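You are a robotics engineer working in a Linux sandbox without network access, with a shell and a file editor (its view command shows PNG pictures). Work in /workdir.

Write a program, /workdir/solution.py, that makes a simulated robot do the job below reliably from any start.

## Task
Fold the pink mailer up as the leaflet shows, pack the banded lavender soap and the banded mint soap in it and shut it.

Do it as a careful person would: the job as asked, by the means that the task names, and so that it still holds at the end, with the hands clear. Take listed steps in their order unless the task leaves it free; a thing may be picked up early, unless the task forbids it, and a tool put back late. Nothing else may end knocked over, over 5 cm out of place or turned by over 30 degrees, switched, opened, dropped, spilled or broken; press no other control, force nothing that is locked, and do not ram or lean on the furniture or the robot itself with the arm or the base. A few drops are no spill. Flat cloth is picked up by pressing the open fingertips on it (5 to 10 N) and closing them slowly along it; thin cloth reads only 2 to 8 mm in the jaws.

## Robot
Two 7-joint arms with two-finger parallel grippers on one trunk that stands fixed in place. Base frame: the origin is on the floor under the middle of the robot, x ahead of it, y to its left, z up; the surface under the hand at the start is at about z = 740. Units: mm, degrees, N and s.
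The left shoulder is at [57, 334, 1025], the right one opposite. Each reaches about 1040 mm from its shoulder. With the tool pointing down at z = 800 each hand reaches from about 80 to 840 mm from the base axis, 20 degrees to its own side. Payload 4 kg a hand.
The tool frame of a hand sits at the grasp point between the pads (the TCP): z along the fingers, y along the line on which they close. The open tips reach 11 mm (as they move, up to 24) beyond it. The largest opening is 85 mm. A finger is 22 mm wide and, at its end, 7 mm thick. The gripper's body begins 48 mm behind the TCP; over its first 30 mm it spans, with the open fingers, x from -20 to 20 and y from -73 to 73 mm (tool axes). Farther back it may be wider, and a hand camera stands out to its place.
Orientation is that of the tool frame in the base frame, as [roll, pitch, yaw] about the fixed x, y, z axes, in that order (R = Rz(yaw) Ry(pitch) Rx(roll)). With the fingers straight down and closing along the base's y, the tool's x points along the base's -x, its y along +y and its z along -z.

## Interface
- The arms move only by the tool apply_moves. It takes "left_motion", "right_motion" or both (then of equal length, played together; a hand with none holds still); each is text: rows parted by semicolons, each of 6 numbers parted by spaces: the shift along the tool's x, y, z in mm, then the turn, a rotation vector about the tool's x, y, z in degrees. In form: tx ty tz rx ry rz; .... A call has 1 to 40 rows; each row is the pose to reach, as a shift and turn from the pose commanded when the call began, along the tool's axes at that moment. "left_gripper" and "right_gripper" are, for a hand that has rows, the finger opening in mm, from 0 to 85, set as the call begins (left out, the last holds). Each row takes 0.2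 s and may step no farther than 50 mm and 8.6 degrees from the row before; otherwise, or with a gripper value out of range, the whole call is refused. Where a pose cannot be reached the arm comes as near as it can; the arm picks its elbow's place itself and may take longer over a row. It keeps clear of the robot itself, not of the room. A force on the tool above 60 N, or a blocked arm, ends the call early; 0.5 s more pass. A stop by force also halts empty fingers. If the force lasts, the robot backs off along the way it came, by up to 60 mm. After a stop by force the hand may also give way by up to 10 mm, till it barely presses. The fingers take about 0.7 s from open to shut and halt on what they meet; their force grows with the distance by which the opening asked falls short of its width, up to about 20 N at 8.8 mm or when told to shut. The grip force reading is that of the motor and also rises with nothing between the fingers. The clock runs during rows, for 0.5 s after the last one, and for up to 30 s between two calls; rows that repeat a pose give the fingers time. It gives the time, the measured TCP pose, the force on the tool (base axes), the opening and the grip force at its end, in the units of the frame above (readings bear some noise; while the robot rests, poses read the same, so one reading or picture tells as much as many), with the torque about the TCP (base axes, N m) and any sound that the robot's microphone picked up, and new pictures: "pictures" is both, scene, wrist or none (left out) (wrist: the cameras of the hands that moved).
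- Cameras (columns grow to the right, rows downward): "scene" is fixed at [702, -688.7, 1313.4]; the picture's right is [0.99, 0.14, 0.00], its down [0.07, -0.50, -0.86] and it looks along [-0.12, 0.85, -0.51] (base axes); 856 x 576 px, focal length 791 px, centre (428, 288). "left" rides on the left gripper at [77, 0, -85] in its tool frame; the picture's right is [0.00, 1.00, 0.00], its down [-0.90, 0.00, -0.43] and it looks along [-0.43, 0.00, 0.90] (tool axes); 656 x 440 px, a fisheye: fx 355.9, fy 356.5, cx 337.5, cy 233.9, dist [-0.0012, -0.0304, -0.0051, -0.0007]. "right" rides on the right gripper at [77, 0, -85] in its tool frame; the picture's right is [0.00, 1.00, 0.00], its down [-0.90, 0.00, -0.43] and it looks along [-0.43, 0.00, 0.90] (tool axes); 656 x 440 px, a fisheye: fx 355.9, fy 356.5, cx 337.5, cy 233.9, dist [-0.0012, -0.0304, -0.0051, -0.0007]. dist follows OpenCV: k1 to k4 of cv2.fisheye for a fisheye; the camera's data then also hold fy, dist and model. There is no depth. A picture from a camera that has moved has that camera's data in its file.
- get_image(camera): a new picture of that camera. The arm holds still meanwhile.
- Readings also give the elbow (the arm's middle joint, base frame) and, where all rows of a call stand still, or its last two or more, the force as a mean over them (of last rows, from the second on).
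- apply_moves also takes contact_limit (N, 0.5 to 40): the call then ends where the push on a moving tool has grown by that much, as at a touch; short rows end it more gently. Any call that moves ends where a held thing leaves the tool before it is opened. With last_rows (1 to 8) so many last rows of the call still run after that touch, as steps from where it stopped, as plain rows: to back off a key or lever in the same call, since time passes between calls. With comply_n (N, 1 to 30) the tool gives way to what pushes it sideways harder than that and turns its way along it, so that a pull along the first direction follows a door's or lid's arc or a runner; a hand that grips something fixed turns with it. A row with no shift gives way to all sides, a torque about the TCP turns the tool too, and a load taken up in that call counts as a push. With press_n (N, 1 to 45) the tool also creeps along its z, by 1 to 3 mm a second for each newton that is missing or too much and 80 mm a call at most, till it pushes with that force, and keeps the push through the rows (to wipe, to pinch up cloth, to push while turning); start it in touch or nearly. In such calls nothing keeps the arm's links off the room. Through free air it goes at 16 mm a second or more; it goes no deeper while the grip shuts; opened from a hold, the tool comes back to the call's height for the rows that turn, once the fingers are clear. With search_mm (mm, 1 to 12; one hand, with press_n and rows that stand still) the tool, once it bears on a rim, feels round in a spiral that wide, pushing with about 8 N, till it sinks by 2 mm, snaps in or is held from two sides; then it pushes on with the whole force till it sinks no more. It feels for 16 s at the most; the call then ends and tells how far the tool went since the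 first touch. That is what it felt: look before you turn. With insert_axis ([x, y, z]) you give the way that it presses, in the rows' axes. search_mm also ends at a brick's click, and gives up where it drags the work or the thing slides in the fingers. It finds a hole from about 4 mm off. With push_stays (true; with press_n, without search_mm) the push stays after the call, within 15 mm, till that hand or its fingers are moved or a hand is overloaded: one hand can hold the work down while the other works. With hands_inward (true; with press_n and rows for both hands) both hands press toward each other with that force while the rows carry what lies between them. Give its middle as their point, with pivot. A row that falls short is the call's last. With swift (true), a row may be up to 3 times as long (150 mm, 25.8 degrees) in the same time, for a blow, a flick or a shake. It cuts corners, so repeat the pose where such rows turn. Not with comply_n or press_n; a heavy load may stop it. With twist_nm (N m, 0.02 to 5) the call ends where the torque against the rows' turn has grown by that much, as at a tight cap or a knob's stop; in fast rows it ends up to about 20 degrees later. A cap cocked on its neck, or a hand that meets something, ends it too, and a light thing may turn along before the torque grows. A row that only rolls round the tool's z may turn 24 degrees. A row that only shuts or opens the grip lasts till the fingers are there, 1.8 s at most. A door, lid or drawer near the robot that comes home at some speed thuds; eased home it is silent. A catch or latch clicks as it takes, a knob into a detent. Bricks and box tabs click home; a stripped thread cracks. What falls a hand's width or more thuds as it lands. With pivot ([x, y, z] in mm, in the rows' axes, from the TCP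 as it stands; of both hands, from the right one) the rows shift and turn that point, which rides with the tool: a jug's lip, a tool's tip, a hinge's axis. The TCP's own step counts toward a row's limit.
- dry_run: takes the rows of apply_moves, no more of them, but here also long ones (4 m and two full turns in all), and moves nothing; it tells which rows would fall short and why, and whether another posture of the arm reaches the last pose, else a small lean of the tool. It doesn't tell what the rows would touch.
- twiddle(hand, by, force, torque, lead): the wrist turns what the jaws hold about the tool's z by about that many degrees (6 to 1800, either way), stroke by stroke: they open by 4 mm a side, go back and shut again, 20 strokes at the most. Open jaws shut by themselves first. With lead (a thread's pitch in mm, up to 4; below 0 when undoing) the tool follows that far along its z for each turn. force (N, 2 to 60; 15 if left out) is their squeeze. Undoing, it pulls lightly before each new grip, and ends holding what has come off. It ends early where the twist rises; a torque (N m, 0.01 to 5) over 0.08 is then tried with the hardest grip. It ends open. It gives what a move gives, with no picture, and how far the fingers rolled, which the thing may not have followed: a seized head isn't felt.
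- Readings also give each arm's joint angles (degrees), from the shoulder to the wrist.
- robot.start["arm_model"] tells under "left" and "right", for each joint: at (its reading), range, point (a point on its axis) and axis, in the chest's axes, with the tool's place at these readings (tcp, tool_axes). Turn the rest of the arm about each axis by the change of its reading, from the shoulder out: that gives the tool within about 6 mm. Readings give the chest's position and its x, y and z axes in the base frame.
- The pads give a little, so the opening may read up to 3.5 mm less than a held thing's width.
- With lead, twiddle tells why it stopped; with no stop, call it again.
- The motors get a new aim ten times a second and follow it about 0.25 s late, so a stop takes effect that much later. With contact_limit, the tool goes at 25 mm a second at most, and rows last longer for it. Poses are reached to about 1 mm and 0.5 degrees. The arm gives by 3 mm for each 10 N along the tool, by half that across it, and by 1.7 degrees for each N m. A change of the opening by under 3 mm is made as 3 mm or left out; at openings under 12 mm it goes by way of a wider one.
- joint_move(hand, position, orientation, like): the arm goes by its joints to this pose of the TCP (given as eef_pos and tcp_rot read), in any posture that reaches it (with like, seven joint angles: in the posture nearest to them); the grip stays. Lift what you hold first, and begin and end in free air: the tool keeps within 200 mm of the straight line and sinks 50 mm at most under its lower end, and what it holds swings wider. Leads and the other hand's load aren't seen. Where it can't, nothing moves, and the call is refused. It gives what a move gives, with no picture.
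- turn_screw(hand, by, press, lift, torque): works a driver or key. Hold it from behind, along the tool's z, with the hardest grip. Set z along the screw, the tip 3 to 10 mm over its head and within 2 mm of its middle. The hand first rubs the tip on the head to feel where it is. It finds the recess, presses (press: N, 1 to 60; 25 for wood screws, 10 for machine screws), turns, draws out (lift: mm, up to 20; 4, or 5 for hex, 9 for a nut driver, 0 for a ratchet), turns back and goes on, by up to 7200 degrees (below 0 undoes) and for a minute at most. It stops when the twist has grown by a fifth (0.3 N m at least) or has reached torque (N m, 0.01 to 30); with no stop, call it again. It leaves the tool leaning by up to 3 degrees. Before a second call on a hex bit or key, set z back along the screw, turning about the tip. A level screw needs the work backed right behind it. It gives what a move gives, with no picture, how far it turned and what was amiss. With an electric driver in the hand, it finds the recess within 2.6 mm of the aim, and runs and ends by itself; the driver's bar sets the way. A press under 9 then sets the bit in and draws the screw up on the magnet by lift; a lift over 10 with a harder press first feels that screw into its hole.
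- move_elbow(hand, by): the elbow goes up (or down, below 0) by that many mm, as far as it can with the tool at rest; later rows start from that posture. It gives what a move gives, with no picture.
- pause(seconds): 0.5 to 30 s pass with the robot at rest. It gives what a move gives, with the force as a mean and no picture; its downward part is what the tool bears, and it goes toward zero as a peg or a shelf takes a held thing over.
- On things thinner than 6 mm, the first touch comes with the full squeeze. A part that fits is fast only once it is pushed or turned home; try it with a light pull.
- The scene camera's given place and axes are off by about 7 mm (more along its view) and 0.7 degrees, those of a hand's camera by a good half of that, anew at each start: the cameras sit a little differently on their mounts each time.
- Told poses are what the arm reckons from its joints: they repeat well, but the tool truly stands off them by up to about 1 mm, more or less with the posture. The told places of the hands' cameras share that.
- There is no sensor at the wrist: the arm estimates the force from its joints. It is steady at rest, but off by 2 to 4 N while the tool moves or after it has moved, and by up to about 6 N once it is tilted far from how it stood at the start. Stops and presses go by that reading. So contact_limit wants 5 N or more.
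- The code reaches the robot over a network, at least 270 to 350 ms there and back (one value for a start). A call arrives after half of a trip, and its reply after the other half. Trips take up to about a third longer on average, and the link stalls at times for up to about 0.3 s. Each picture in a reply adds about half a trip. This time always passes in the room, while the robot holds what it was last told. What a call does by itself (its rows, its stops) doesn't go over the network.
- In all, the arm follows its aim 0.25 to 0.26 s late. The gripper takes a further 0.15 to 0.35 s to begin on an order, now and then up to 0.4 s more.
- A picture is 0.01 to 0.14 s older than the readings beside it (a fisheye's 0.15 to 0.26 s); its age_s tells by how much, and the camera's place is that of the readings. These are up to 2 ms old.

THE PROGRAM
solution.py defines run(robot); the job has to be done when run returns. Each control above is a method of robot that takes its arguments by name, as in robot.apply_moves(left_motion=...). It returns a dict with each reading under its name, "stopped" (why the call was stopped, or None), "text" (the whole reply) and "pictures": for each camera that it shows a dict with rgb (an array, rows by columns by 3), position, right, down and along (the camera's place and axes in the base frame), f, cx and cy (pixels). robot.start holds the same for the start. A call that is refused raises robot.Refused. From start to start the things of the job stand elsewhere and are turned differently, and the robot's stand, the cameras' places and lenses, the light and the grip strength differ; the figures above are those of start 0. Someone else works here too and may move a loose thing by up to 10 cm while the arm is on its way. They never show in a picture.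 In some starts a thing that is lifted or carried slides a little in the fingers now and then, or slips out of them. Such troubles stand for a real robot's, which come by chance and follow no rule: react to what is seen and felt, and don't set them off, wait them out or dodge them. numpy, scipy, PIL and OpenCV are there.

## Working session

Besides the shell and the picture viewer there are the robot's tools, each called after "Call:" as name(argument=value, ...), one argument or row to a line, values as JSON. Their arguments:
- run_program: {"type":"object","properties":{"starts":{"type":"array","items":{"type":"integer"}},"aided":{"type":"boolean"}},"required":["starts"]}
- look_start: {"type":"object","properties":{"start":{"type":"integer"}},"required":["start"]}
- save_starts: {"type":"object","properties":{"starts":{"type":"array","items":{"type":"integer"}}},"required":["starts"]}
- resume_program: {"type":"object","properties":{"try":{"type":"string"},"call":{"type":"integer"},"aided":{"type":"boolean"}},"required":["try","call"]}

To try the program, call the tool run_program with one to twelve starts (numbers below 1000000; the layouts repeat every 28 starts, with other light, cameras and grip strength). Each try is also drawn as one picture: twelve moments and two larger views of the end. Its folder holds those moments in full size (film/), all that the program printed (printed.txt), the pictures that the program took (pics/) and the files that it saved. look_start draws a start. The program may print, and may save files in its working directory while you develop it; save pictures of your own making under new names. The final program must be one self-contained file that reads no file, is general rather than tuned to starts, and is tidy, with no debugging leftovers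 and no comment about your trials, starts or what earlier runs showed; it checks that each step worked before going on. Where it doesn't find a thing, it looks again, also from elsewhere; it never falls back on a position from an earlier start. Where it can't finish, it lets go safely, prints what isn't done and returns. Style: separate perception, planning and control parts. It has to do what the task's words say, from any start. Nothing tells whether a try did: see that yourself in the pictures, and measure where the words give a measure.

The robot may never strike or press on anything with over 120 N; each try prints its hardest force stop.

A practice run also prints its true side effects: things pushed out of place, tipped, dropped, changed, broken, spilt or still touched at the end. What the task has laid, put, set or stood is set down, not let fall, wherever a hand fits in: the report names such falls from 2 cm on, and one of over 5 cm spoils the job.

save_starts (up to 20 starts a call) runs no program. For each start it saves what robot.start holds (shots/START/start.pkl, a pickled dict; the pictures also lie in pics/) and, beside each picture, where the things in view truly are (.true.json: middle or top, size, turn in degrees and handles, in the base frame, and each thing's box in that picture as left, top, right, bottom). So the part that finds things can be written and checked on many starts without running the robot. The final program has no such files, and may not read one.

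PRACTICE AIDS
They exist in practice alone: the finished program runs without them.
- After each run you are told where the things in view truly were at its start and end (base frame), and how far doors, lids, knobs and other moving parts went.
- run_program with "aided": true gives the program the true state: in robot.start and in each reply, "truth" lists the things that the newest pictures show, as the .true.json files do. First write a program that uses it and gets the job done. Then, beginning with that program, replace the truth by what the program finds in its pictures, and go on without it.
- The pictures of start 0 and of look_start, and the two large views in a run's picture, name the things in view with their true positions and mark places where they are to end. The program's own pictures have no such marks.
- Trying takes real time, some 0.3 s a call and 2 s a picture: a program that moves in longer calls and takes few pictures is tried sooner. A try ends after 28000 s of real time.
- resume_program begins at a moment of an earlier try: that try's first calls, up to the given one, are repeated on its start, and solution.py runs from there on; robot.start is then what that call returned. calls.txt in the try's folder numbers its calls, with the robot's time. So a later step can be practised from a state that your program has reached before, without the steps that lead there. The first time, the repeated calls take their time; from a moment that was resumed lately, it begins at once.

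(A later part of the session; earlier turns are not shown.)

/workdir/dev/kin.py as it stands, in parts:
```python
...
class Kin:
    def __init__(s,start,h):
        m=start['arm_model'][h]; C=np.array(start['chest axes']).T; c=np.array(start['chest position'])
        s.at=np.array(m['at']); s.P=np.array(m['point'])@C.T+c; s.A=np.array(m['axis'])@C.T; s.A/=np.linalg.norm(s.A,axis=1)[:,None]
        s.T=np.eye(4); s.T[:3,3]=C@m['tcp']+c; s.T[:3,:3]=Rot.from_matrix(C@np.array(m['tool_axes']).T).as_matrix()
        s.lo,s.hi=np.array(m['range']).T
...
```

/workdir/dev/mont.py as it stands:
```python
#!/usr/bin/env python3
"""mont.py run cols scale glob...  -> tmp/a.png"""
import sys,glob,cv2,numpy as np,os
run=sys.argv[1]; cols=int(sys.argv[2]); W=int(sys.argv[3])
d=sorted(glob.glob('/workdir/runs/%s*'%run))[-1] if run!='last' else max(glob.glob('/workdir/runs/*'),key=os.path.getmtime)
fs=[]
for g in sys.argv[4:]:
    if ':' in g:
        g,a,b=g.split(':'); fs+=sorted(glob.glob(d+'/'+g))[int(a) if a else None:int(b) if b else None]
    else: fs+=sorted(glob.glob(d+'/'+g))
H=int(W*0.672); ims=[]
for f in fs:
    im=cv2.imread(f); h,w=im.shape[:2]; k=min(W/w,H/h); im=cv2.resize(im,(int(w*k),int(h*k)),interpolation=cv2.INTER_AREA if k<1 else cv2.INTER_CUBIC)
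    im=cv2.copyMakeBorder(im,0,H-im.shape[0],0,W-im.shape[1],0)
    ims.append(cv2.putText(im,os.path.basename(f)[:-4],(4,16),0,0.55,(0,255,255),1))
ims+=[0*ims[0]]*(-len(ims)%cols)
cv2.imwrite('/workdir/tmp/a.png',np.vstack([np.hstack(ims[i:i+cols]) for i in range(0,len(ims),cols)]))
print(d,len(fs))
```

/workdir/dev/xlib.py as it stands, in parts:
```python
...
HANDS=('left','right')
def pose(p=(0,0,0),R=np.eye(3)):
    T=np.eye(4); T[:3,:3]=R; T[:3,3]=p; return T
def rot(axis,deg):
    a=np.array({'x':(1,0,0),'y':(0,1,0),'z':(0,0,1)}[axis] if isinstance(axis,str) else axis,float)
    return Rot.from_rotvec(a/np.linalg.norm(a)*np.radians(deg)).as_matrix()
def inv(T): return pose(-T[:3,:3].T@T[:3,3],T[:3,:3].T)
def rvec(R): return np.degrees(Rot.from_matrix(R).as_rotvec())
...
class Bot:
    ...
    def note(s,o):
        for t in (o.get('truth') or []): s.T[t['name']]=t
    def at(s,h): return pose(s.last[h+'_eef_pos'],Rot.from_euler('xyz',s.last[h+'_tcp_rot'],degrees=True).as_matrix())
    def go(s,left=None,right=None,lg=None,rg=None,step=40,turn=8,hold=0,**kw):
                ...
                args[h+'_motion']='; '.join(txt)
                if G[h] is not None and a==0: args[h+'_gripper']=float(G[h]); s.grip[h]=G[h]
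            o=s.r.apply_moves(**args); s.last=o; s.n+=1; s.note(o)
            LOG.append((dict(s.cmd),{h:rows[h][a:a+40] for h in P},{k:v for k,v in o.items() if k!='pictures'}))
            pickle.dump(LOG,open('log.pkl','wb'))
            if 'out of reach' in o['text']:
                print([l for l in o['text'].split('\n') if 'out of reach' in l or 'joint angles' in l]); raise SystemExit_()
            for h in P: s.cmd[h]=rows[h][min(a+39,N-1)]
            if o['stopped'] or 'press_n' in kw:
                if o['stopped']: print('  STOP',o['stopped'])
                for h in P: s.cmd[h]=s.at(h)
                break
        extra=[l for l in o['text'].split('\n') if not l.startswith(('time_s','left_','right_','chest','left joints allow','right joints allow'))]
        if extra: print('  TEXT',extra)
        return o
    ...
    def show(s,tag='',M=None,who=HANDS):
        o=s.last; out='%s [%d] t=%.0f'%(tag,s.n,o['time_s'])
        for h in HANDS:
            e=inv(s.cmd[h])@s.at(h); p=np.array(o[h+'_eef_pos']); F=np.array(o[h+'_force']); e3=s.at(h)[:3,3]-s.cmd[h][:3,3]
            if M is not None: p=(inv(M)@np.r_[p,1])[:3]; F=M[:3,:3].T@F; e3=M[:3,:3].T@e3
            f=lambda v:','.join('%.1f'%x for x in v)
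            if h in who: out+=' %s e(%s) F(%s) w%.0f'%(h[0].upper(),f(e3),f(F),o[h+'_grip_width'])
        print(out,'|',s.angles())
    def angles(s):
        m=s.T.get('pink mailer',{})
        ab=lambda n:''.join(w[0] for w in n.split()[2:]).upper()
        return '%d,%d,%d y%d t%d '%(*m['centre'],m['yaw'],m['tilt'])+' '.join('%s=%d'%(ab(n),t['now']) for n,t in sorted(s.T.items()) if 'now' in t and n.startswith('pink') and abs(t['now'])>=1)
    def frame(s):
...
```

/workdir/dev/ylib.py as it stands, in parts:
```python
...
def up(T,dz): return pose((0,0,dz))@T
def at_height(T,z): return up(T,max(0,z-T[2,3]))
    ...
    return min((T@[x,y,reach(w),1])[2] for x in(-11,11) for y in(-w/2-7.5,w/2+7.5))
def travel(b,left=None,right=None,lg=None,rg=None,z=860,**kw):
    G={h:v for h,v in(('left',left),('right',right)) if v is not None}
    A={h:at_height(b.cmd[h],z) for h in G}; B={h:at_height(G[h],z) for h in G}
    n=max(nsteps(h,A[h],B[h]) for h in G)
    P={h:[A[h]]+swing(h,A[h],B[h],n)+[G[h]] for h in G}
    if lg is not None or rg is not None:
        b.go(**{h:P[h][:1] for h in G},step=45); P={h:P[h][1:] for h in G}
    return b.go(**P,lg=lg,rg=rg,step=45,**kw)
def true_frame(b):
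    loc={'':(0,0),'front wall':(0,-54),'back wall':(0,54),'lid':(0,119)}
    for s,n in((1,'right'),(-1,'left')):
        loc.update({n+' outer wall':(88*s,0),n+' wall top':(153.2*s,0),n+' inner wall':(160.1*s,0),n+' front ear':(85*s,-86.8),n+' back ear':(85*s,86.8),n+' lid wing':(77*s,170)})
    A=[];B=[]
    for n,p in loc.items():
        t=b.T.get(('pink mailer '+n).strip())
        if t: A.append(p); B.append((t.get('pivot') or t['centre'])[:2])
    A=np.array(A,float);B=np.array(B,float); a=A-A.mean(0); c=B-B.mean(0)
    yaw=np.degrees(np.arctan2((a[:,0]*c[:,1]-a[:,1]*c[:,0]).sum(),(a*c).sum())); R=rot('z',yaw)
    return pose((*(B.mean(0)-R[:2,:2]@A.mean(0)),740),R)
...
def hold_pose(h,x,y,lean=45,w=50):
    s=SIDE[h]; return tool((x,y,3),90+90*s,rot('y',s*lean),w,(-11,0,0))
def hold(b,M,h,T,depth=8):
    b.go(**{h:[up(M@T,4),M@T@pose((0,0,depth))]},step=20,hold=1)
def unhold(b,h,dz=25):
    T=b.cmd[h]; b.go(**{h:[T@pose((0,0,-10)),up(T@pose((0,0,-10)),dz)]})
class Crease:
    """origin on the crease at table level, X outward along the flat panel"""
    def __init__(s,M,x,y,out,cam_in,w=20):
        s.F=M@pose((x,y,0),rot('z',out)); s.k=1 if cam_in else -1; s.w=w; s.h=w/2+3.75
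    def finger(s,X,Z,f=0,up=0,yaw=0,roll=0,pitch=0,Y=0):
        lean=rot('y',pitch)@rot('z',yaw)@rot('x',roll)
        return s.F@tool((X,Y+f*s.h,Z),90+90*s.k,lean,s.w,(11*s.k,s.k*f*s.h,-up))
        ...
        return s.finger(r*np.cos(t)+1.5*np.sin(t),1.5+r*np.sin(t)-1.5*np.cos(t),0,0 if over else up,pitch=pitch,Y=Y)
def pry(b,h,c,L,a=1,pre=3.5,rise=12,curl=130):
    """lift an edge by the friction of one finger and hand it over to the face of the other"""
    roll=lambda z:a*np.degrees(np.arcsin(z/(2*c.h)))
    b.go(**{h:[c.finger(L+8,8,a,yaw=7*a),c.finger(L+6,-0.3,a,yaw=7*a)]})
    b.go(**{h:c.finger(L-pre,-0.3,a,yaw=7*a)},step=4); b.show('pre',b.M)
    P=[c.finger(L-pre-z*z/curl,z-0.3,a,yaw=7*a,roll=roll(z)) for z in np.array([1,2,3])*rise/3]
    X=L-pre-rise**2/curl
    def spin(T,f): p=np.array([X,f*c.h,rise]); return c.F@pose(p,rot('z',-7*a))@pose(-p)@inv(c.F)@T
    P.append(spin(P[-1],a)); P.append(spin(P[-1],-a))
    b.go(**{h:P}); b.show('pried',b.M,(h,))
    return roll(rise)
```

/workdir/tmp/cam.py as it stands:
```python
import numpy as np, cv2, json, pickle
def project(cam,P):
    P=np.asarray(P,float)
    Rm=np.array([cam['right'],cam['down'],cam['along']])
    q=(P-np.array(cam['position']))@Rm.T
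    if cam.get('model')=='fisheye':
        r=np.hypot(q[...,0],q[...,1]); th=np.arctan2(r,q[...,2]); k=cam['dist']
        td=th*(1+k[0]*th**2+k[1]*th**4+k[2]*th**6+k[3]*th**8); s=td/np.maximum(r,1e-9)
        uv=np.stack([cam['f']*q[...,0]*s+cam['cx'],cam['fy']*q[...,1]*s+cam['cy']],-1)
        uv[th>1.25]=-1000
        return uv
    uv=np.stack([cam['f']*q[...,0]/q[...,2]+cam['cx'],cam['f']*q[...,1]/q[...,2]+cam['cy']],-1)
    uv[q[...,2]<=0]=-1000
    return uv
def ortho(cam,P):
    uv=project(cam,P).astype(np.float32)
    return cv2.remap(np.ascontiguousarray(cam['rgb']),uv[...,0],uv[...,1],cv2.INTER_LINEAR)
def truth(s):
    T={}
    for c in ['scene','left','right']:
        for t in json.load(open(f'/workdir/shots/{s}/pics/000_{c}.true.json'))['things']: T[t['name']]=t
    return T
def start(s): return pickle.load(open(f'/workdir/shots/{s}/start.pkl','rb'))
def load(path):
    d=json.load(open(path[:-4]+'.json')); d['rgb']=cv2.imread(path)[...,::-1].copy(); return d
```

Call:
run_program(
  starts=[22],
  aided=true,
)

```text
start 22: the program ran to its end; ended at 8 s after 2 calls; force stops 0; side effects: none; picture: runs/014_start22/film.png
truly, at the start (base frame, mm): pink mailer middle [391.0, 85.0, 741.0], turned -86.0 degrees; banded lavender soap middle [627.0, 276.0, 749.0], turned -74.0 degrees; pink mailer inside top [395.0, 85.0, 743.0], turned -86.0 degrees; banded mint soap middle [683.0, -276.0, 749.0], turned 19.0 degrees; clamp bar middle [357.0, -620.0, 747.0], turned -89.0 degrees; clamp bar middle [292.0, -620.0, 747.0], turned -91.0 degrees; pink mailer left back ear middle [468.0, 200.0, 741.0], turned to 0.0 degrees (shut 90.0, open 0.0); pink mailer left inner wall middle [376.0, 276.0, 741.0], turned to 0.0 degrees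 (shut 90.0, open 0.0); pink mailer left wall top middle [379.0, 241.0, 741.0], turned to 0.0 degrees (shut 90.0, open 0.0); pink mailer left outer wall middle [382.0, 205.0, 741.0], turned to -0.0 degrees (shut 90.0, open 0.0); pink mailer left lid wing middle [554.0, 199.0, 741.0], turned to 0.0 degrees (shut 90.0, open 0.0); long mould wall middle [485.0, -445.0, 761.0], turned 180.0 degrees; mould base middle [500.0, -620.0, 783.0], turned -90.0 degrees; short mould wall middle [365.0, -337.0, 761.0], turned 180.0 degrees; pink mailer back wall middle [478.0, 92.0, 741.0], turned to -0.0 degrees (shut 90.0, open 0.0); long mould wall middle [485.0, -393.0, 761.0], turned 180.0 degrees
truly, at the end (base frame, mm): pink mailer middle [391.0, 85.0, 741.0], turned -86.0 degrees; banded lavender soap middle [627.0, 276.0, 749.0], turned -74.0 degrees; pink mailer inside top [395.0, 85.0, 743.0], turned -86.0 degrees; banded mint soap middle [683.0, -276.0, 749.0], turned 19.0 degrees; pink mailer right front ear middle [315.0, -30.0, 741.0], turned to -0.0 degrees (shut 90.0, open 0.0); pink mailer left outer wall middle [382.0, 205.0, 741.0], turned to -0.0 degrees (shut 90.0, open 0.0); pink mailer back wall middle [478.0, 92.0, 741.0], turned to -0.0 degrees (shut 90.0, open 0.0); pink mailer front wall middle [305.0, 78.0, 741.0], turned to 0.0 degrees (shut 90.0, open 0.0); pink mailer left back ear middle [468.0, 200.0, 741.0], turned to 0.0 degrees (shut 90.0, open 0.0); pink mailer left front ear middle [298.0, 187.0, 741.0], turned to -0.0 degrees (shut 90.0, open 0.0); pink mailer left wall top middle [379.0, 241.0, 741.0], turned to 0.0 degrees (shut 90.0, open 0.0); pink mailer right outer wall middle [401.0, -36.0, 741.0], turned to -0.0 degrees (shut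 90.0, open 0.0); pink mailer left inner wall middle [376.0, 276.0, 741.0], turned to 0.0 degrees (shut 90.0, open 0.0); pink mailer right wall top middle [404.0, -72.0, 741.0], turned to 0.0 degrees (shut 90.0, open 0.0); pink mailer right inner wall middle [406.0, -107.0, 741.0], turned to 0.0 degrees (shut 90.0, open 0.0); pink mailer right back ear middle [485.0, -17.0, 741.0], turned to 0.0 degrees (shut 90.0, open 0.0)
truly, parts that move: pink mailer left back ear turns from 90 (shut) to 0 (open) degrees: 0 at the start, 0 to 0 on the way, 0 at the end; pink mailer left inner wall turns from 90 (shut) to 0 (open) degrees: 0 at the start, 0 to 0 on the way, 0 at the end; pink mailer left wall top turns from 90 (shut) to 0 (open) degrees: 0 at the start, 0 to 0 on the way, 0 at the end; pink mailer left outer wall turns from 90 (shut) to 0 (open) degrees: -0 at the start, -0 to -0 on the way, -0 at the end; pink mailer left lid wing turns from 90 (shut) to 0 (open) degrees: 0 at the start, 0 to 0 on the way, 0 at the end; pink mailer back wall turns from 90 (shut) to 0 (open) degrees: -0 at the start, -0 to -0 on the way, -0 at the end; pink mailer right front ear turns from 90 (shut) to 0 (open) degrees: -0 at the start, -0 to -0 on the way, -0 at the end; pink mailer front wall turns from 90 (shut) to 0 (open) degrees: 0 at the start, 0 to 0 on the way, 0 at the end
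[[  0.1   1.    0.  391.3]
 [ -1.    0.1   0.   84.9]
 [  0.    0.    1.  740. ]
 [  0.    0.    0.    1. ]]
['left_joint angles: [-29.6, 34.7, -39.2, 129.5, -53.3, 25.6, 138.3]', 'right_joint angles: [99.7, 85.9, 123.6, 116.4, -69.2, 117.5, -152.8]', "right hand out of reach, approached as far as the arm can: row 13 (row 13: the arm would meet the robot's body; short by 22.0 mm and 0.0 degrees)"]
ABORT
```

```bash
cd /workdir; cat runs/014_start22/calls.txt | cut -c1-200; ls runs/014_start22/film; python3 dev/mont.py last 2 700 'film/*:-4:'
```

```text
1 0.9 s apply_moves
2 7.4 s apply_moves
00_0s.png
01_0s.png
02_0s.png
03_7s.png
04_7s.png
05_7s.png
06_7s.png
07_7s.png
08_7s.png
09_8s.png
10_8s.png
11_8s.png
/workdir/runs/014_start22 4
```

View /workdir/tmp/a.png

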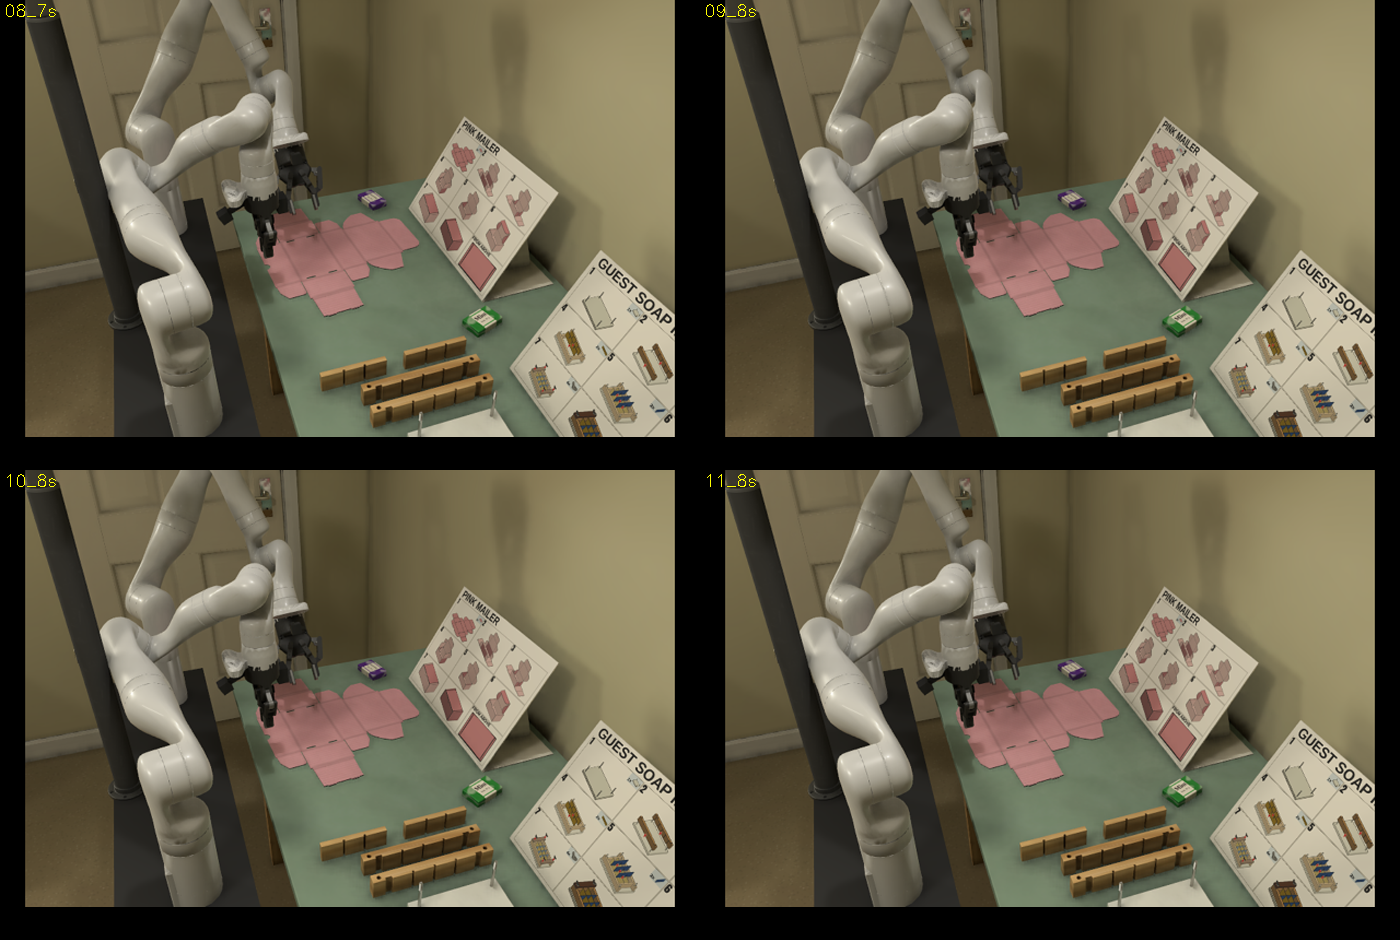

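```bash
cd /workdir; python3 - <<'E'
import sys; sys.path.insert(0,'tmp'); sys.path.insert(0,'dev')
from cam import *; from kin import *
np.set_printoptions(precision=0,suppress=True,linewidth=200)
for s in range(28):
    S=start(s); print(s,np.array(S['left_joint angles']),np.array(S['left_eef_pos']),np.array(S['right_joint angles']),np.array(S['right_eef_pos']),np.array(S['chest position']), np.round(S['left_tcp_rot']),np.round(S['right_tcp_rot']))
S=start(0)
for h in('left','right'):
    K=Kin(S,h); print(K.lo,K.hi); T,P,A=K.fk(np.zeros(7)); print(P); print(np.round(A,2).tolist()); print(T.round(2).tolist())
print([l for l in S['text'].split('\n') if 'allow' in l])
E
```

```text
0 [-40.  33. -75.  93.  33.  80. 141.] [ 464.  282. 1017.] [-14.  32. -56.  77.  26.  84. 140.] [ 510. -190. 1045.] [   0.    0. 1025.] [180.   0. 180.] [180.   0. 180.]
1 [-10.  29. -41.  86.  19.  72. 147.] [504. 205. 990.] [-26.  36. -67.  87.  34.  79. 136.] [ 495. -227. 1003.] [   0.   -0. 1025.] [ 180.    0. -180.] [180.   0. 180.]
2 [ -4.  21. -44.  85.  15.  80. 140.] [ 438.  143. 1058.] [-37.  39. -62.  87.  35.  76. 151.] [ 527. -341.  974.] [  -0.    0. 1025.] [-180.    0. -180.] [180.   0. 180.]
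3 [-30.  32. -50.  88.  25.  72. 156.] [516. 314. 981.] [ -9.  34. -47.  84.  25.  73. 140.] [ 514. -175.  976.] [  -0.    0. 1025.] [180.   0. 180.] [ 180.    0. -180.]
4 [-24.  32. -58.  91.  28.  73. 141.] [489. 236. 982.] [-21.  25. -51.  81.  19.  83. 150.] [ 488. -238. 1064.] [   0.    0. 1025.] [180.   0. 180.] [-180.    0.  180.]
5 [-27.  28. -61.  82.  24.  84. 146.] [ 485.  246. 1058.] [-32.  30. -70.  81.  28.  88. 143.] [ 479. -257. 1075.] [   0.   -0. 1025.] [-180.    0. -180.] [180.   0. 180.]
6 [ -7.  29. -42.  77.  20.  81. 145.] [ 513.  179. 1038.] [-14.  30. -47.  86.  22.  74. 145.] [ 502. -206.  995.] [   0.    0. 1025.] [-180.    0. -180.] [-180.    0. -180.]
7 [ -3.  32. -42.  74.  21.  81. 142.] [ 522.  151. 1027.] [-38.  40. -78.  81.  39.  89. 142.] [ 509. -305. 1042.] [   0.    0. 1025.] [ 180.    0. -180.] [-180.    0.  180.]
8 [ -2.  32. -39.  78.  20.  77. 143.] [ 522.  151. 1004.] [-37.  38. -80.  89.  37.  85. 135.] [ 474. -265. 1027.] [  -0.    0. 1025.] [-180.    0.  180.] [-180.    0.  180.]
9 [  1.  30. -28.  84.  14.  70. 149.] [516. 171. 977.] [-37.  40. -81.  92.  40.  83. 133.] [ 473. -267. 1010.] [  -0.   -0. 1025.] [180.  -0. 180.] [180.   0. 180.]
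10 [ -8.  15. -39.  89.  10.  80. 148.] [ 423.  182. 1067.] [-25.  31. -62.  83.  27.  82. 142.] [ 492. -232. 1041.] [   0.   -0. 1025.] [ 180.    0. -180.] [180.   0. 180.]
11 [  3.  34. -37.  71.  20.  81. 141.] [ 528.  124. 1022.] [-41.  38. -84.  91.  38.  86. 135.] [ 465. -282. 1032.] [   0.    0. 1025.] [-180.    0. -180.] [-180.    0.  180.]
12 [  6.  22. -34.  85.  12.  77. 140.] [ 444.  116. 1036.] [-31.  29. -68.  80.  27.  89. 144.] [ 481. -254. 1081.] [  -0.   -0. 1025.] [-180.   -0. -180.] [-180.    0.  180.]
13 [-15.  22. -32.  80.  12.  81. 163.] [ 503.  279. 1060.] [ -9.  33. -47.  81.  24.  77. 141.] [ 515. -174. 1002.] [   0.   -0. 1025.] [180.   0. 180.] [ 180.    0. -180.]
14 [  26.   29.   47.   77.  -21.   82. -159.] [ 544.  352. 1038.] [ -1.  32. -39.  76.  20.  79. 143.] [ 522. -150. 1018.] [   0.   -0. 1025.] [180.   0. 180.] [ 180.    0. -180.]
15 [-21.  31. -38.  80.  19.  75. 162.] [ 544.  311. 1000.] [  1.  33. -38.  75.  20.  78. 142.] [ 525. -140. 1011.] [  -0.   -0. 1025.] [180.   0. 180.] [ 180.    0. -180.]
16 [ 18.  24. -21.  80.   8.  78. 141.] [ 452.   83. 1036.] [-36.  40. -76.  82.  38.  87. 141.] [ 511. -292. 1031.] [  -0.   -0. 1025.] [-180.    0.  180.] [180.   0. 180.]
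17 [-10.  29. -44.  79.  20.  80. 146.] [ 508.  194. 1033.] [-15.  20. -54.  84.  16.  84. 140.] [ 429. -169. 1081.] [   0.   -0. 1025.] [ 180.    0. -180.] [180.   0. 180.]
18 [-14.  31. -48.  85.  24.  74. 143.] [505. 201. 993.] [-16.  30. -53.  79.  24.  82. 144.] [ 503. -206. 1044.] [  -0.   -0. 1025.] [ 180.    0. -180.] [180.   0. 180.]
19 [ 47.  26.  -3.  81.   2.  73. 130.] [ 374.  -39. 1005.] [ -10.   27.   36.   76.  -15.   82. -135.] [ 472. -586. 1042.] [  -0.    0. 1025.] [-180.    0.  180.] [-180.    0.  180.]
20 [ 20.  23. -20.  76.   8.  82. 141.] [ 452.   77. 1061.] [  28.   34.   52.   80.  -27.   78. -155.] [ 558. -350.  994.] [   0.    0. 1025.] [-180.    0.  180.] [180.   0. 180.]
21 [ -25.   25.   20.   80.   -9.   76. -135.] [ 441.  623. 1020.] [ 51.  26.   1.  78.  -0.  76. 130.] [ 373.   48. 1015.] [   0.    0. 1025.] [180.   0. 180.] [-180.    0. -180.]
22 [-16.  18. -32.  87.  10.  78. 163.] [ 470.  272. 1054.] [ -18.    6.   22.   99.   -2.   75. -139.] [ 336. -543. 1053.] [   0.    0. 1025.] [180.   0. 180.] [-180.   -0. -180.]
23 [-15.  26. -40.  91.  18.  69. 151.] [490. 234. 985.] [ -3.  20. -40.  86.  13.  79. 142.] [ 435. -148. 1053.] [  -0.    0. 1025.] [-180.    0. -180.] [ 180.    0. -180.]
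24 [-18.  30. -56.  78.  25.  84. 143.] [ 502.  211. 1054.] [ -0.  33. -40.  74.  21.  80. 142.] [ 525. -140. 1018.] [  -0.   -0. 1025.] [-180.    0. -180.] [ 180.    0. -180.]
25 [-16.  26. -47.  80.  19.  82. 150.] [ 495.  225. 1055.] [-22.  34. -63.  84.  31.  80. 138.] [ 500. -214. 1016.] [  -0.    0. 1025.] [-180.    0. -180.] [-180.    0.  180.]
26 [ 44.  23.  -4.  87.   2.  70. 132.] [376.  -4. 994.] [ -19.   24.   26.   78.  -10.   81. -134.] [ 443. -608. 1048.] [   0.   -0. 1025.] [180.   0. 180.] [ 180.    0. -180.]
27 [  1.  19. -36.  82.  11.  83. 143.] [ 438.  140. 1076.] [-36.  38. -79.  90.  38.  83. 135.] [ 475. -264. 1017.] [  -0.    0. 1025.] [-180.    0. -180.] [180.   0. 180.]
[-175. -126. -175.    2. -175. -117. -175.] [175. 126. 175. 145. 175. 117. 175.]
[[  60.  330.  896.]
 [  60.  336. 1025.]
 [  60.  342. 1235.]
 [  60.  336. 1446.]
 [  60.  329. 1654.]
 [  60.  329. 1760.]
 [  60.  329. 1927.]]
[[0.0, 0.0, -1.0], [-0.0, 1.0, 0.0], [-0.0, 0.0, 1.0], [-0.0, 1.0, -0.0], [-0.0, -0.0, 1.0], [-0.0, 1.0, 0.0], [-0.0, -0.0, 1.0]]
[[-1.0, 0.0, -0.0, 59.92], [-0.0, -1.0, -0.0, 328.82], [-0.0, -0.0, 1.0, 2069.38], [0.0, 0.0, 0.0, 1.0]]
[-175. -126. -175.    2. -175. -117. -175.] [175. 126. 175. 145. 175. 117. 175.]
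[[  60. -330.  896.]
 [  60. -335. 1025.]
 [  60. -342. 1235.]
 [  60. -335. 1446.]
 [  60. -329. 1654.]
 [  60. -329. 1760.]
 [  60. -328. 1927.]]
[[0.0, 0.0, 1.0], [-0.0, 1.0, 0.0], [-0.0, -0.0, -1.0], [-0.0, 1.0, -0.0], [0.0, -0.0, -1.0], [-0.0, 1.0, -0.0], [0.0, -0.0, -1.0]]
[[-1.0, 0.0, -0.0, 60.25], [-0.0, -1.0, 0.0, -328.39], [-0.0, 0.0, 1.0, 2069.41], [0.0, 0.0, 0.0, 1.0]]
[]
```

```bash
cd /workdir && cat > dev/zlib.py <<'E'
def rodr(a,t):
    K=np.array([[0,-a[2],a[1]],[a[2],0,-a[0]],[-a[1],a[0],0]]); return np.eye(3)+np.sin(t)*K+(1-np.cos(t))*K@K
class Kin:
    def __init__(s,start,h):
        m=start['arm_model'][h]; C=np.array(start['chest axes']).T; c=np.array(start['chest position'])
        s.at=np.array(m['at']); s.P=np.array(m['point'])@C.T+c; s.A=np.array(m['axis'])@C.T; s.A/=np.linalg.norm(s.A,axis=1)[:,None]
        s.T=np.eye(4); s.T[:3,3]=C@m['tcp']+c; s.T[:3,:3]=Rot.from_matrix(C@np.array(m['tool_axes']).T).as_matrix()
        s.lo,s.hi=np.array(m['range']).T
    def fk(s,q):
        R=np.eye(3); t=np.zeros(3); P=np.zeros((7,3)); A=np.zeros((7,3))
        for i in range(7):
            P[i]=R@s.P[i]+t; A[i]=R@s.A[i]
            r=rodr(s.A[i],np.radians(q[i]-s.at[i])); t=t+R@(s.P[i]-r@s.P[i]); R=R@r
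        T=np.eye(4); T[:3,:3]=R@s.T[:3,:3]; T[:3,3]=R@s.T[:3,3]+t
        return T,P,A
    def solve(s,G,q,upright=False,n=12):
        q=np.array(q,float)
        for i in range(n):
            T,P,A=s.fk(q); J=np.vstack([np.cross(A,T[:3,3]-P).T,A.T*300])
            e=np.r_[G[:3,3]-T[:3,3],np.radians(rvec(G[:3,:3]@T[:3,:3].T))*300]; err=np.linalg.norm(e)
            if upright: J=np.vstack([J,np.eye(7)[2]*300]); e=np.r_[e,-np.radians(q[2])*300]
            if np.linalg.norm(e)<0.05: break
            d=np.degrees(J.T@np.linalg.solve(J@J.T+4*np.eye(len(e)),e)); q+=d/max(1,np.abs(d).max()/25)
        return q,err
    def posture(s,G):
        w=G[:3,3]-310*G[:3,2]-s.P[1]; az=np.degrees(np.arctan2(w[1],w[0]))*s.A[0][2]
        q,err=s.solve(G,[az,35,0,90,0,55,0],True,60); q=(q+180)%360-180
        alt=(q+[0,0,0,0,180,-2*q[5],180]+180)%360-180
        m=lambda q:np.minimum(q-s.lo,s.hi-q).min()
        return (q if abs(q[4])<110 and m(q)>5 or m(q)>m(alt) else alt),err
def jmove(b,h,T):
    q,err=b.kin[h].posture(T)
    o=b.r.joint_move(hand=h,position=T[:3,3].tolist(),orientation=Rot.from_matrix(T[:3,:3]).as_euler('xyz',degrees=True).tolist(),like=q.tolist())
    b.last=o; b.n+=1; b.note(o); b.cmd[h]=T
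    d=np.array(o[h+'_joint angles'])-q
    if err>1 or np.abs(d).max()>8 or o['stopped']: print('  jmove',h,'err',err,'want',q,'got',np.array(o[h+'_joint angles']),o['stopped'])
def travel(b,left=None,right=None,lg=None,rg=None,z=860,order=HANDS,**kw):
    if not hasattr(b,'kin'): b.kin={h:Kin(MODEL if 'arm_model' not in b.r.start else b.r.start,h) for h in HANDS}
    G={h:v for h,v in(('left',left),('right',right)) if v is not None}
    if any(b.cmd[h][2,3]<z-1 for h in G): b.go(**{h:at_height(b.cmd[h],z) for h in G},step=45)
    for h in order:
        if h in G: jmove(b,h,at_height(G[h],z))
    return b.go(**G,lg=lg,rg=rg,step=45,**kw)
E
python3 - <<'E'
import pickle,numpy as np
S=pickle.load(open('/workdir/shots/22/start.pkl','rb'))
open('/workdir/dev/model.py','w').write('MODEL='+repr({k:S[k] for k in('arm_model','chest axes','chest position')})+'\n')
E
head -c 600 dev/model.py; sed -i 's/def travel(b,left=None/def travel0(b,left=None/' dev/ylib.py; cat > mk <<'E'
#!/bin/bash
cd /workdir; cat dev/xlib.py dev/model.py dev/ylib.py dev/zlib.py "$@" > /workdir/solution.py
E
./mk dev/e5.py
```

```text
MODEL={'arm_model': {'left': {'at': [-15.91, 17.7, -32.5, 86.84, 9.6, 78.28, 162.72], 'range': [[-175.0, 175.0], [-126.0, 126.0], [-175.0, 175.0], [2.0, 145.0], [-175.0, 175.0], [-117.0, 117.0], [-175.0, 175.0]], 'point': [[60.0, 330.0, -128.4], [58.5, 335.2, 0.0], [118.3, 358.8, 200.4], [178.1, 370.3, 401.9], [371.3, 303.5, 360.5], [470.3, 272.5, 339.0], [470.1, 272.3, 171.5]], 'axis': [[0.0, 0.0, -1.0], [-0.2741, 0.9617, 0.0], [0.2923, 0.0833, 0.9527], [0.261, 0.9514, -0.1633], [0.9347, -0.2914, -0.2034], [0.2976, 0.9547, -0.0001], [-0.0003, 0.0, -1.0]], 'slides': [False, False, False, False
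```

Call:
run_program(
  starts=[22],
  aided=true,
)

```text
start 22: the program ran to its end; ended at 73 s after 25 calls; force stops 0; side effects: none; picture: runs/015_start22/film.png
truly, at the start (base frame, mm): pink mailer middle [391.0, 85.0, 741.0], turned -86.0 degrees; banded lavender soap middle [627.0, 276.0, 749.0], turned -74.0 degrees; pink mailer inside top [395.0, 85.0, 743.0], turned -86.0 degrees; banded mint soap middle [683.0, -276.0, 749.0], turned 19.0 degrees; clamp bar middle [357.0, -620.0, 747.0], turned -89.0 degrees; clamp bar middle [292.0, -620.0, 747.0], turned -91.0 degrees; pink mailer left back ear middle [468.0, 200.0, 741.0], turned to 0.0 degrees (shut 90.0, open 0.0); pink mailer left inner wall middle [376.0, 276.0, 741.0], turned to 0.0 degrees (shut 90.0, open 0.0); pink mailer left wall top middle [379.0, 241.0, 741.0], turned to 0.0 degrees (shut 90.0, open 0.0); pink mailer left outer wall middle [382.0, 205.0, 741.0], turned to -0.0 degrees (shut 90.0, open 0.0); pink mailer left lid wing middle [554.0, 199.0, 741.0], turned to 0.0 degrees (shut 90.0, open 0.0); long mould wall middle [485.0, -445.0, 761.0], turned 180.0 degrees; mould base middle [500.0, -620.0, 783.0], turned -90.0 degrees; short mould wall middle [365.0, -337.0, 761.0], turned 180.0 degrees; pink mailer back wall middle [478.0, 92.0, 741.0], turned to -0.0 degrees (shut 90.0, open 0.0); long mould wall middle [485.0, -393.0, 761.0], turned 180.0 degrees
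truly, at the end (base frame, mm): pink mailer middle [393.0, 82.0, 742.0], turned -85.0 degrees; banded lavender soap middle [627.0, 276.0, 749.0], turned -74.0 degrees; pink mailer inside top [397.0, 83.0, 743.0], turned -85.0 degrees; banded mint soap middle [683.0, -276.0, 749.0], turned 19.0 degrees; pink mailer front wall middle [307.0, 74.0, 742.0], turned to 0.5 degrees (shut 90.0, open 0.0); pink mailer back wall middle [479.0, 90.0, 742.0], turned to 0.0 degrees (shut 90.0, open 0.0); pink mailer left back ear middle [467.0, 199.0, 742.0], turned to 0.0 degrees (shut 90.0, open 0.0); pink mailer right front ear middle [318.0, -34.0, 742.0], turned to 0.0 degrees (shut 90.0, open 0.0); pink mailer left outer wall middle [381.0, 203.0, 742.0], turned to 0.0 degrees (shut 90.0, open 0.0); pink mailer left wall top middle [378.0, 238.0, 742.0], turned to -0.0 degrees (shut 90.0, open 0.0); pink mailer lid middle [563.0, 99.0, 742.0], turned to -0.0 degrees (shut 90.0, open 0.0); pink mailer right outer wall middle [404.0, -38.0, 742.0], turned to 0.0 degrees (shut 90.0, open 0.0); pink mailer left front ear middle [298.0, 182.0, 742.0], turned to 0.0 degrees (shut 90.0, open 0.0); pink mailer left lid wing middle [554.0, 199.0, 742.0], turned to 0.0 degrees (shut 90.0, open 0.0); pink mailer right back ear middle [488.0, -18.0, 742.0], turned to 0.0 degrees (shut 90.0, open 0.0); pink mailer left inner wall middle [374.0, 273.0, 742.0], turned to -0.0 degrees (shut 90.0, open 0.0)
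truly, parts that move: pink mailer left back ear turns from 90 (shut) to 0 (open) degrees: 0 at the start, 0 to 0 on the way, 0 at the end; pink mailer left inner wall turns from 90 (shut) to 0 (open) degrees: 0 at the start, 0 to 0 on the way, -0 at the end; pink mailer left wall top turns from 90 (shut) to 0 (open) degrees: 0 at the start, 0 to 0 on the way, -0 at the end; pink mailer left outer wall turns from 90 (shut) to 0 (open) degrees: -0 at the start, -0 to -0 on the way, 0 at the end; pink mailer left lid wing turns from 90 (shut) to 0 (open) degrees: 0 at the start, 0 to 0 on the way, 0 at the end; pink mailer back wall turns from 90 (shut) to 0 (open) degrees: -0 at the start, -0 to -0 on the way, 0 at the end; pink mailer front wall turns from 90 (shut) to 0 (open) degrees: 0 at the start, 0 to 0.5 on the way, 0.5 at the end; pink mailer left front ear turns from 90 (shut) to 0 (open) degrees: -0 at the start, -0 to -0 on the way, 0 at the end
[[  0.1   1.    0.  391.3]
 [ -1.    0.1   0.   84.9]
 [  0.    0.    1.  740. ]
 [  0.    0.    0.    1. ]]
pre [6] t=29 L e(-0.8,0.6,5.0) F(-0.3,0.5,13.7) w51 R e(0.7,-4.2,-0.2) F(-2.6,-5.6,3.7) w20 | 392,83,741 y-85 t0 
pried [7] t=31 R e(0.3,-3.8,0.9) F(1.9,-3.2,7.2) w20 | 393,83,741 y-85 t0 
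ramp [8] t=33 R e(-0.2,-0.2,-0.1) F(-0.8,-1.7,0.8) w20 | 394,83,741 y-84 t0 
up [9] t=36 L e(0.0,1.2,4.8) F(1.4,1.3,12.5) w51 R e(-0.1,0.1,0.1) F(-1.3,0.7,1.8) w20 | 393,83,741 y-84 t0 
rel [10] t=38 R e(0.4,-0.3,0.0) F(-2.5,0.6,2.6) w20 | 393,83,741 y-84 t0 
  STOP stopped in row 2 (left hand): the held thing left the tool; the commanded pose is now the measured one
  TEXT ['stopped in row 2 (left hand): the held thing left the tool; the commanded pose is now the measured one']
push 120 [14] t=45 L e(-1.5,-0.0,5.3) F(-3.8,0.6,11.9) w30 R e(-0.2,-0.3,-0.0) F(0.3,0.8,-0.3) w20 | 393,82,741 y-84 t0 
push 135 [15] t=48 L e(-1.4,-0.0,5.3) F(-3.7,0.6,11.8) w30 R e(-0.2,-0.6,0.5) F(-1.0,1.7,1.8) w20 | 393,82,741 y-84 t0 
push 142 [16] t=50 L e(-1.3,-0.1,5.3) F(-3.6,0.8,11.9) w30 R e(0.0,-0.2,0.7) F(-1.6,1.2,1.4) w20 | 393,82,741 y-84 t0 
push 150 [17] t=53 L e(-1.3,-0.1,5.3) F(-3.5,0.8,11.9) w30 R e(0.2,-0.2,0.5) F(-0.0,2.1,0.6) w20 | 393,82,741 y-84 t0 
rel [19] t=56 R e(0.5,-0.0,0.2) F(-0.8,3.0,0.8) w20 | 393,82,741 y-84 t0 
again [20] t=59 R e(0.7,0.1,0.3) F(-0.7,0.2,1.8) w20 | 393,82,741 y-85 t0 
rel [21] t=62 R e(0.6,0.2,0.8) F(-0.1,-0.2,0.3) w20 | 393,82,741 y-85 t0 
again [22] t=68 R e(0.6,0.1,0.4) F(-1.6,3.1,1.1) w20 | 393,82,741 y-85 t0 
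rel [23] t=71 R e(0.7,-0.4,0.8) F(0.6,1.7,0.9) w20 | 393,82,741 y-85 t0
```

```bash
cd /workdir && python3 - <<'E'
import re
s=open('dev/ylib.py').read()
s=s.replace("t=b.T.get(('pink mailer '+n).strip())","t={u['name']:u for u in b.last['truth']}.get(('pink mailer '+n).strip())")
s=s.replace("s.h=w/2+3.75","s.h=w/2+7.5")
i=s.index('def pry(')
s=s[:i]+'''def pry(b,h,c,L,a=1,pre=6,rise=8,curl=130,yaw=6,rows=2,split=False,dz=-0.5):
    """lift an edge by the friction of one finger and hand it over to the face of the other"""
    roll=lambda z:a*np.degrees(np.arcsin(z/(2*c.h)))
    b.go(**{h:[c.finger(L+8,8,a,yaw=yaw*a),c.finger(L+4,dz,a,yaw=yaw*a),c.finger(L-pre,dz,a,yaw=yaw*a)]},step=6); b.show('pre',b.M,(h,))
    P=[c.finger(L-pre-z*z/curl,z+dz,a,yaw=yaw*a,roll=roll(z)) for z in np.arange(1,rows+1)*rise/rows]
    X=L-pre-rise**2/curl; T=P[-1]
    if split: b.go(**{h:P},turn=8.5); b.show('A',b.M,(h,)); P=[]
    def spin(T,f): p=np.array([X,f*c.h,rise]); return c.F@pose(p,rot('z',-yaw*a))@pose(-p)@inv(c.F)@T
    P.append(spin(T,a)); P.append(spin(P[-1],-a))
    b.go(**{h:P},turn=8.5); b.show('B',b.M,(h,))
    return roll(rise)
'''
open('dev/ylib.py','w').write(s)
s=open('dev/xlib.py').read()
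s=s.replace("""            if o['stopped'] or 'press_n' in kw:
""","""            if o['stopped'] and 'left the tool' in o['stopped'] and s.depth<3:
                k=int(o['stopped'].split('row ')[1].split()[0])-1
                for h in P: s.cmd[h]=s.at(h)
                s.depth+=1; print('  (left the tool)')
                o=s.go(**{h:rows[h][a+k:] for h in P},step=step,turn=turn,**kw); s.depth-=1
                return o
            if o['stopped'] or 'press_n' in kw:
""").replace("s.n=0","s.n=0; s.depth=0")
s=s.replace("""'%s=%d'%(ab(n),t['now']) for n,t in sorted(s.T.items()) if 'now' in t and n.startswith('pink') and abs(t['now'])>=1)""","""'%s=%.0f%s'%(ab(n),t['now'],'' if n in new else '?') for n,t in sorted(s.T.items()) if 'now' in t and n.startswith('pink') and abs(t['now'])>=1)""")
s=s.replace("        ab=lambda n:","        new=[t['name'] for t in s.last.get('truth') or []]\n        ab=lambda n:")
open('dev/xlib.py','w').write(s)
E
cat > dev/e5.py <<'E'
def main(robot):
    b=Bot(robot); b.M=M=true_frame(b); L=64.5
    c=Crease(M,35,-54,-90,False); H=hold_pose('left',-20,-15,45)
    travel(b,left=up(M@H,20),right=c.finger(L+8,20),lg=50,rg=20,pictures='both'); b.M=M=true_frame(b); hold(b,M,'left',H,14); b.show('hold',M)
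    for kw in (dict(pre=4,rise=6,split=True),dict(pre=4,rise=6),dict(pre=7,rise=6,split=True),dict(pre=7,rise=9,split=True),dict(pre=7,rise=9),dict(pre=2.5,rise=6),dict(pre=7,rise=12,split=True),dict(pre=7,rise=8,split=True,dz=1)):
        b.M=M=true_frame(b); c=Crease(M,35,-54,-90,False); print(kw)
        pry(b,'right',c,L,a=-1,**kw)
        b.go(right=b.cmd['right'],hold=10); b.show('wait',M,('right',))
        b.go(right=[pose(c.F[:3,0]*15+(0,0,4))@b.cmd['right'],c.finger(L+8,8)])
    unhold(b,'left')
E
./mk dev/e5.py
```

```text
(no output)
```

Call:
run_program(
  starts=[22],
  aided=true,
)

```text
start 22: the program ran to its end; ended at 98 s after 43 calls; force stops 0; side effects: none; picture: runs/016_start22/film.png
truly, at the start (base frame, mm): pink mailer middle [391.0, 85.0, 741.0], turned -86.0 degrees; banded lavender soap middle [627.0, 276.0, 749.0], turned -74.0 degrees; pink mailer inside top [395.0, 85.0, 743.0], turned -86.0 degrees; banded mint soap middle [683.0, -276.0, 749.0], turned 19.0 degrees; clamp bar middle [357.0, -620.0, 747.0], turned -89.0 degrees; clamp bar middle [292.0, -620.0, 747.0], turned -91.0 degrees; pink mailer left back ear middle [468.0, 200.0, 741.0], turned to 0.0 degrees (shut 90.0, open 0.0); pink mailer left inner wall middle [376.0, 276.0, 741.0], turned to 0.0 degrees (shut 90.0, open 0.0); pink mailer left wall top middle [379.0, 241.0, 741.0], turned to 0.0 degrees (shut 90.0, open 0.0); pink mailer left outer wall middle [382.0, 205.0, 741.0], turned to -0.0 degrees (shut 90.0, open 0.0); pink mailer left lid wing middle [554.0, 199.0, 741.0], turned to 0.0 degrees (shut 90.0, open 0.0); long mould wall middle [485.0, -445.0, 761.0], turned 180.0 degrees; mould base middle [500.0, -620.0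, 783.0], turned -90.0 degrees; short mould wall middle [365.0, -337.0, 761.0], turned 180.0 degrees; pink mailer back wall middle [478.0, 92.0, 741.0], turned to -0.0 degrees (shut 90.0, open 0.0); long mould wall middle [485.0, -393.0, 761.0], turned 180.0 degrees
truly, at the end (base frame, mm): pink mailer middle [396.0, 82.0, 742.0], turned -83.0 degrees; banded lavender soap middle [627.0, 276.0, 749.0], turned -74.0 degrees; pink mailer inside top [400.0, 83.0, 743.0], turned -83.0 degrees; banded mint soap middle [683.0, -276.0, 749.0], turned 19.0 degrees; pink mailer front wall middle [310.0, 72.0, 742.0], turned to 0.4 degrees (shut 90.0, open 0.0); pink mailer right front ear middle [324.0, -36.0, 742.0], turned to 0.0 degrees (shut 90.0, open 0.0); pink mailer left outer wall middle [381.0, 203.0, 742.0], turned to 0.1 degrees (shut 90.0, open 0.0); pink mailer left front ear middle [298.0, 180.0, 742.0], turned to 0.0 degrees (shut 90.0, open 0.0); pink mailer back wall middle [482.0, 93.0, 742.0], turned to 0.0 degrees (shut 90.0, open 0.0); pink mailer left wall top middle [377.0, 238.0, 742.0], turned to -0.1 degrees (shut 90.0, open 0.0); pink mailer left back ear middle [467.0, 201.0, 742.0], turned to 0.3 degrees (shut 90.0, open 0.0); pink mailer right outer wall middle [410.0, -38.0, 742.0], turned to 0.0 degrees (shut 90.0, open 0.0); pink mailer left inner wall middle [373.0, 273.0, 742.0], turned to -0.1 degrees (shut 90.0, open 0.0); pink mailer right back ear middle [493.0, -15.0, 742.0], turned to 0.1 degrees (shut 90.0, open 0.0); pink mailer right wall top middle [414.0, -73.0, 742.0], turned to -0.0 degrees (shut 90.0, open 0.0); pink mailer lid middle [566.0, 103.0, 742.0], turned to -0.0 degrees (shut 90.0, open 0.0)
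truly, parts that move: pink mailer left back ear turns from 90 (shut) to 0 (open) degrees: 0 at the start, 0 to 0.3 on the way, 0.3 at the end; pink mailer left inner wall turns from 90 (shut) to 0 (open) degrees: 0 at the start, -0.1 to 0 on the way, -0.1 at the end; pink mailer left wall top turns from 90 (shut) to 0 (open) degrees: 0 at the start, -0.1 to 0 on the way, -0.1 at the end; pink mailer left outer wall turns from 90 (shut) to 0 (open) degrees: -0 at the start, -0 to 0.8 on the way, 0.1 at the end; pink mailer left lid wing turns from 90 (shut) to 0 (open) degrees: 0 at the start, 0 to 0 on the way, 0 at the end; pink mailer back wall turns from 90 (shut) to 0 (open) degrees: -0 at the start, -0 to -0 on the way, 0 at the end; pink mailer front wall turns from 90 (shut) to 0 (open) degrees: 0 at the start, 0 to 7.9 on the way, 0.4 at the end; pink mailer left front ear turns from 90 (shut) to 0 (open) degrees: -0 at the start, -0 to -0 on the way, 0 at the end
28 R e(0.1,-4.4,-0.0) F(-1.1,-5.5,2.4) w20 | 392,82,741 y-86 t0 
A [6] t=30 R e(0.5,-4.1,-0.6) F(-2.3,-4.1,1.1) w20 | 392,81,741 y-85 t0 FW=4
B [7] t=31 R e(0.5,-3.7,-0.4) F(0.2,-4.8,1.3) w20 | 392,81,741 y-85 t0 FW=4
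wait [8] t=34 R e(0.6,-3.6,-0.4) F(0.4,-4.7,1.0) w20 | 392,81,741 y-85 t0 FW=4
{'pre': 4, 'rise': 6}
pre [10] t=37 R e(-0.5,-4.5,-0.2) F(-1.1,-5.6,4.6) w20 | 392,81,741 y-85 t0 
B [11] t=39 R e(0.0,-4.3,-0.4) F(-0.3,-4.7,2.9) w20 | 393,80,741 y-85 t0 FW=4
wait [12] t=42 R e(0.1,-4.1,-0.4) F(-0.1,-4.6,2.8) w20 | 393,80,741 y-85 t0 FW=4
{'pre': 7, 'rise': 6, 'split': True}
pre [14] t=45 R e(-0.3,-7.2,-0.1) F(-0.0,-8.7,2.5) w20 | 393,80,741 y-85 t0 
A [15] t=46 R e(0.0,-7.4,-0.7) F(-2.5,-6.6,0.2) w20 | 394,80,741 y-85 t0 FW=4
B [16] t=48 R e(0.7,-6.2,-0.6) F(-1.7,-9.6,3.8) w20 | 394,80,741 y-85 t0 FW=4
wait [17] t=51 R e(0.7,-6.1,-0.6) F(-1.3,-9.4,4.1) w20 | 394,80,741 y-85 t0 FW=4
{'pre': 7, 'rise': 9, 'split': True}
pre [19] t=54 R e(0.1,-7.2,-0.2) F(1.2,-11.2,3.5) w20 | 394,80,741 y-85 t0 
A [20] t=55 R e(0.2,-7.0,-0.8) F(-1.7,-7.7,2.1) w20 | 395,79,741 y-85 t0 FW=6
B [21] t=56 R e(0.7,-6.5,-0.4) F(-0.5,-6.4,1.6) w20 | 395,79,741 y-84 t0 FW=6
wait [22] t=60 R e(0.7,-6.4,-0.4) F(-0.6,-6.3,1.4) w20 | 395,79,741 y-84 t0 FW=6
{'pre': 7, 'rise': 9}
pre [24] t=63 R e(0.1,-7.3,-0.0) F(-1.9,-10.1,4.0) w20 | 395,79,741 y-84 t0 
B [25] t=65 R e(0.8,-6.4,-0.8) F(-1.1,-8.8,4.8) w20 | 396,79,741 y-84 t0 FW=6
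wait [26] t=68 R e(0.8,-6.3,-0.8) F(-1.1,-8.9,4.4) w20 | 396,79,741 y-84 t0 FW=6
{'pre': 2.5, 'rise': 6}
pre [28] t=71 R e(-0.5,-3.2,-0.1) F(-1.3,-4.0,2.3) w20 | 396,79,741 y-84 t0 
B [29] t=73 R e(0.0,-3.2,-0.9) F(-1.8,-5.1,1.2) w20 | 396,79,741 y-84 t0 FW=4
wait [30] t=76 R e(0.0,-3.1,-0.9) F(-1.6,-5.1,1.3) w20 | 396,79,741 y-84 t0 FW=4
{'pre': 7, 'rise': 12, 'split': True}
pre [32] t=79 R e(0.2,-7.6,-0.0) F(0.1,-9.2,6.7) w20 | 396,79,741 y-84 t0 
A [33] t=81 R e(0.1,-7.2,-0.8) F(0.3,-9.2,3.3) w20 | 396,79,741 y-84 t0 FW=8
B [34] t=82 R e(0.9,-7.1,-0.6) F(-0.0,-9.9,3.4) w20 | 397,79,741 y-84 t0 FW=8
wait [35] t=85 R e(1.0,-7.1,-0.7) F(0.1,-10.0,3.7) w20 | 397,79,741 y-84 t0 FW=8
{'pre': 7, 'rise': 8, 'split': True, 'dz': 1}
pre [37] t=89 R e(0.4,-7.5,-0.9) F(-2.3,-8.2,1.9) w20 | 397,79,741 y-84 t0 
A [38] t=90 R e(0.5,-6.9,-2.1) F(-2.7,-6.9,1.4) w20 | 397,79,741 y-83 t0 FW=4
B [39] t=91 R e(1.3,-6.2,-1.3) F(-0.2,-6.9,2.9) w20 | 398,79,741 y-83 t0 FW=5
wait [40] t=94 R e(1.4,-6.1,-1.4) F(-0.4,-6.7,2.6) w20 | 398,79,741 y-83 t0 FW=5
  (left the tool)
```

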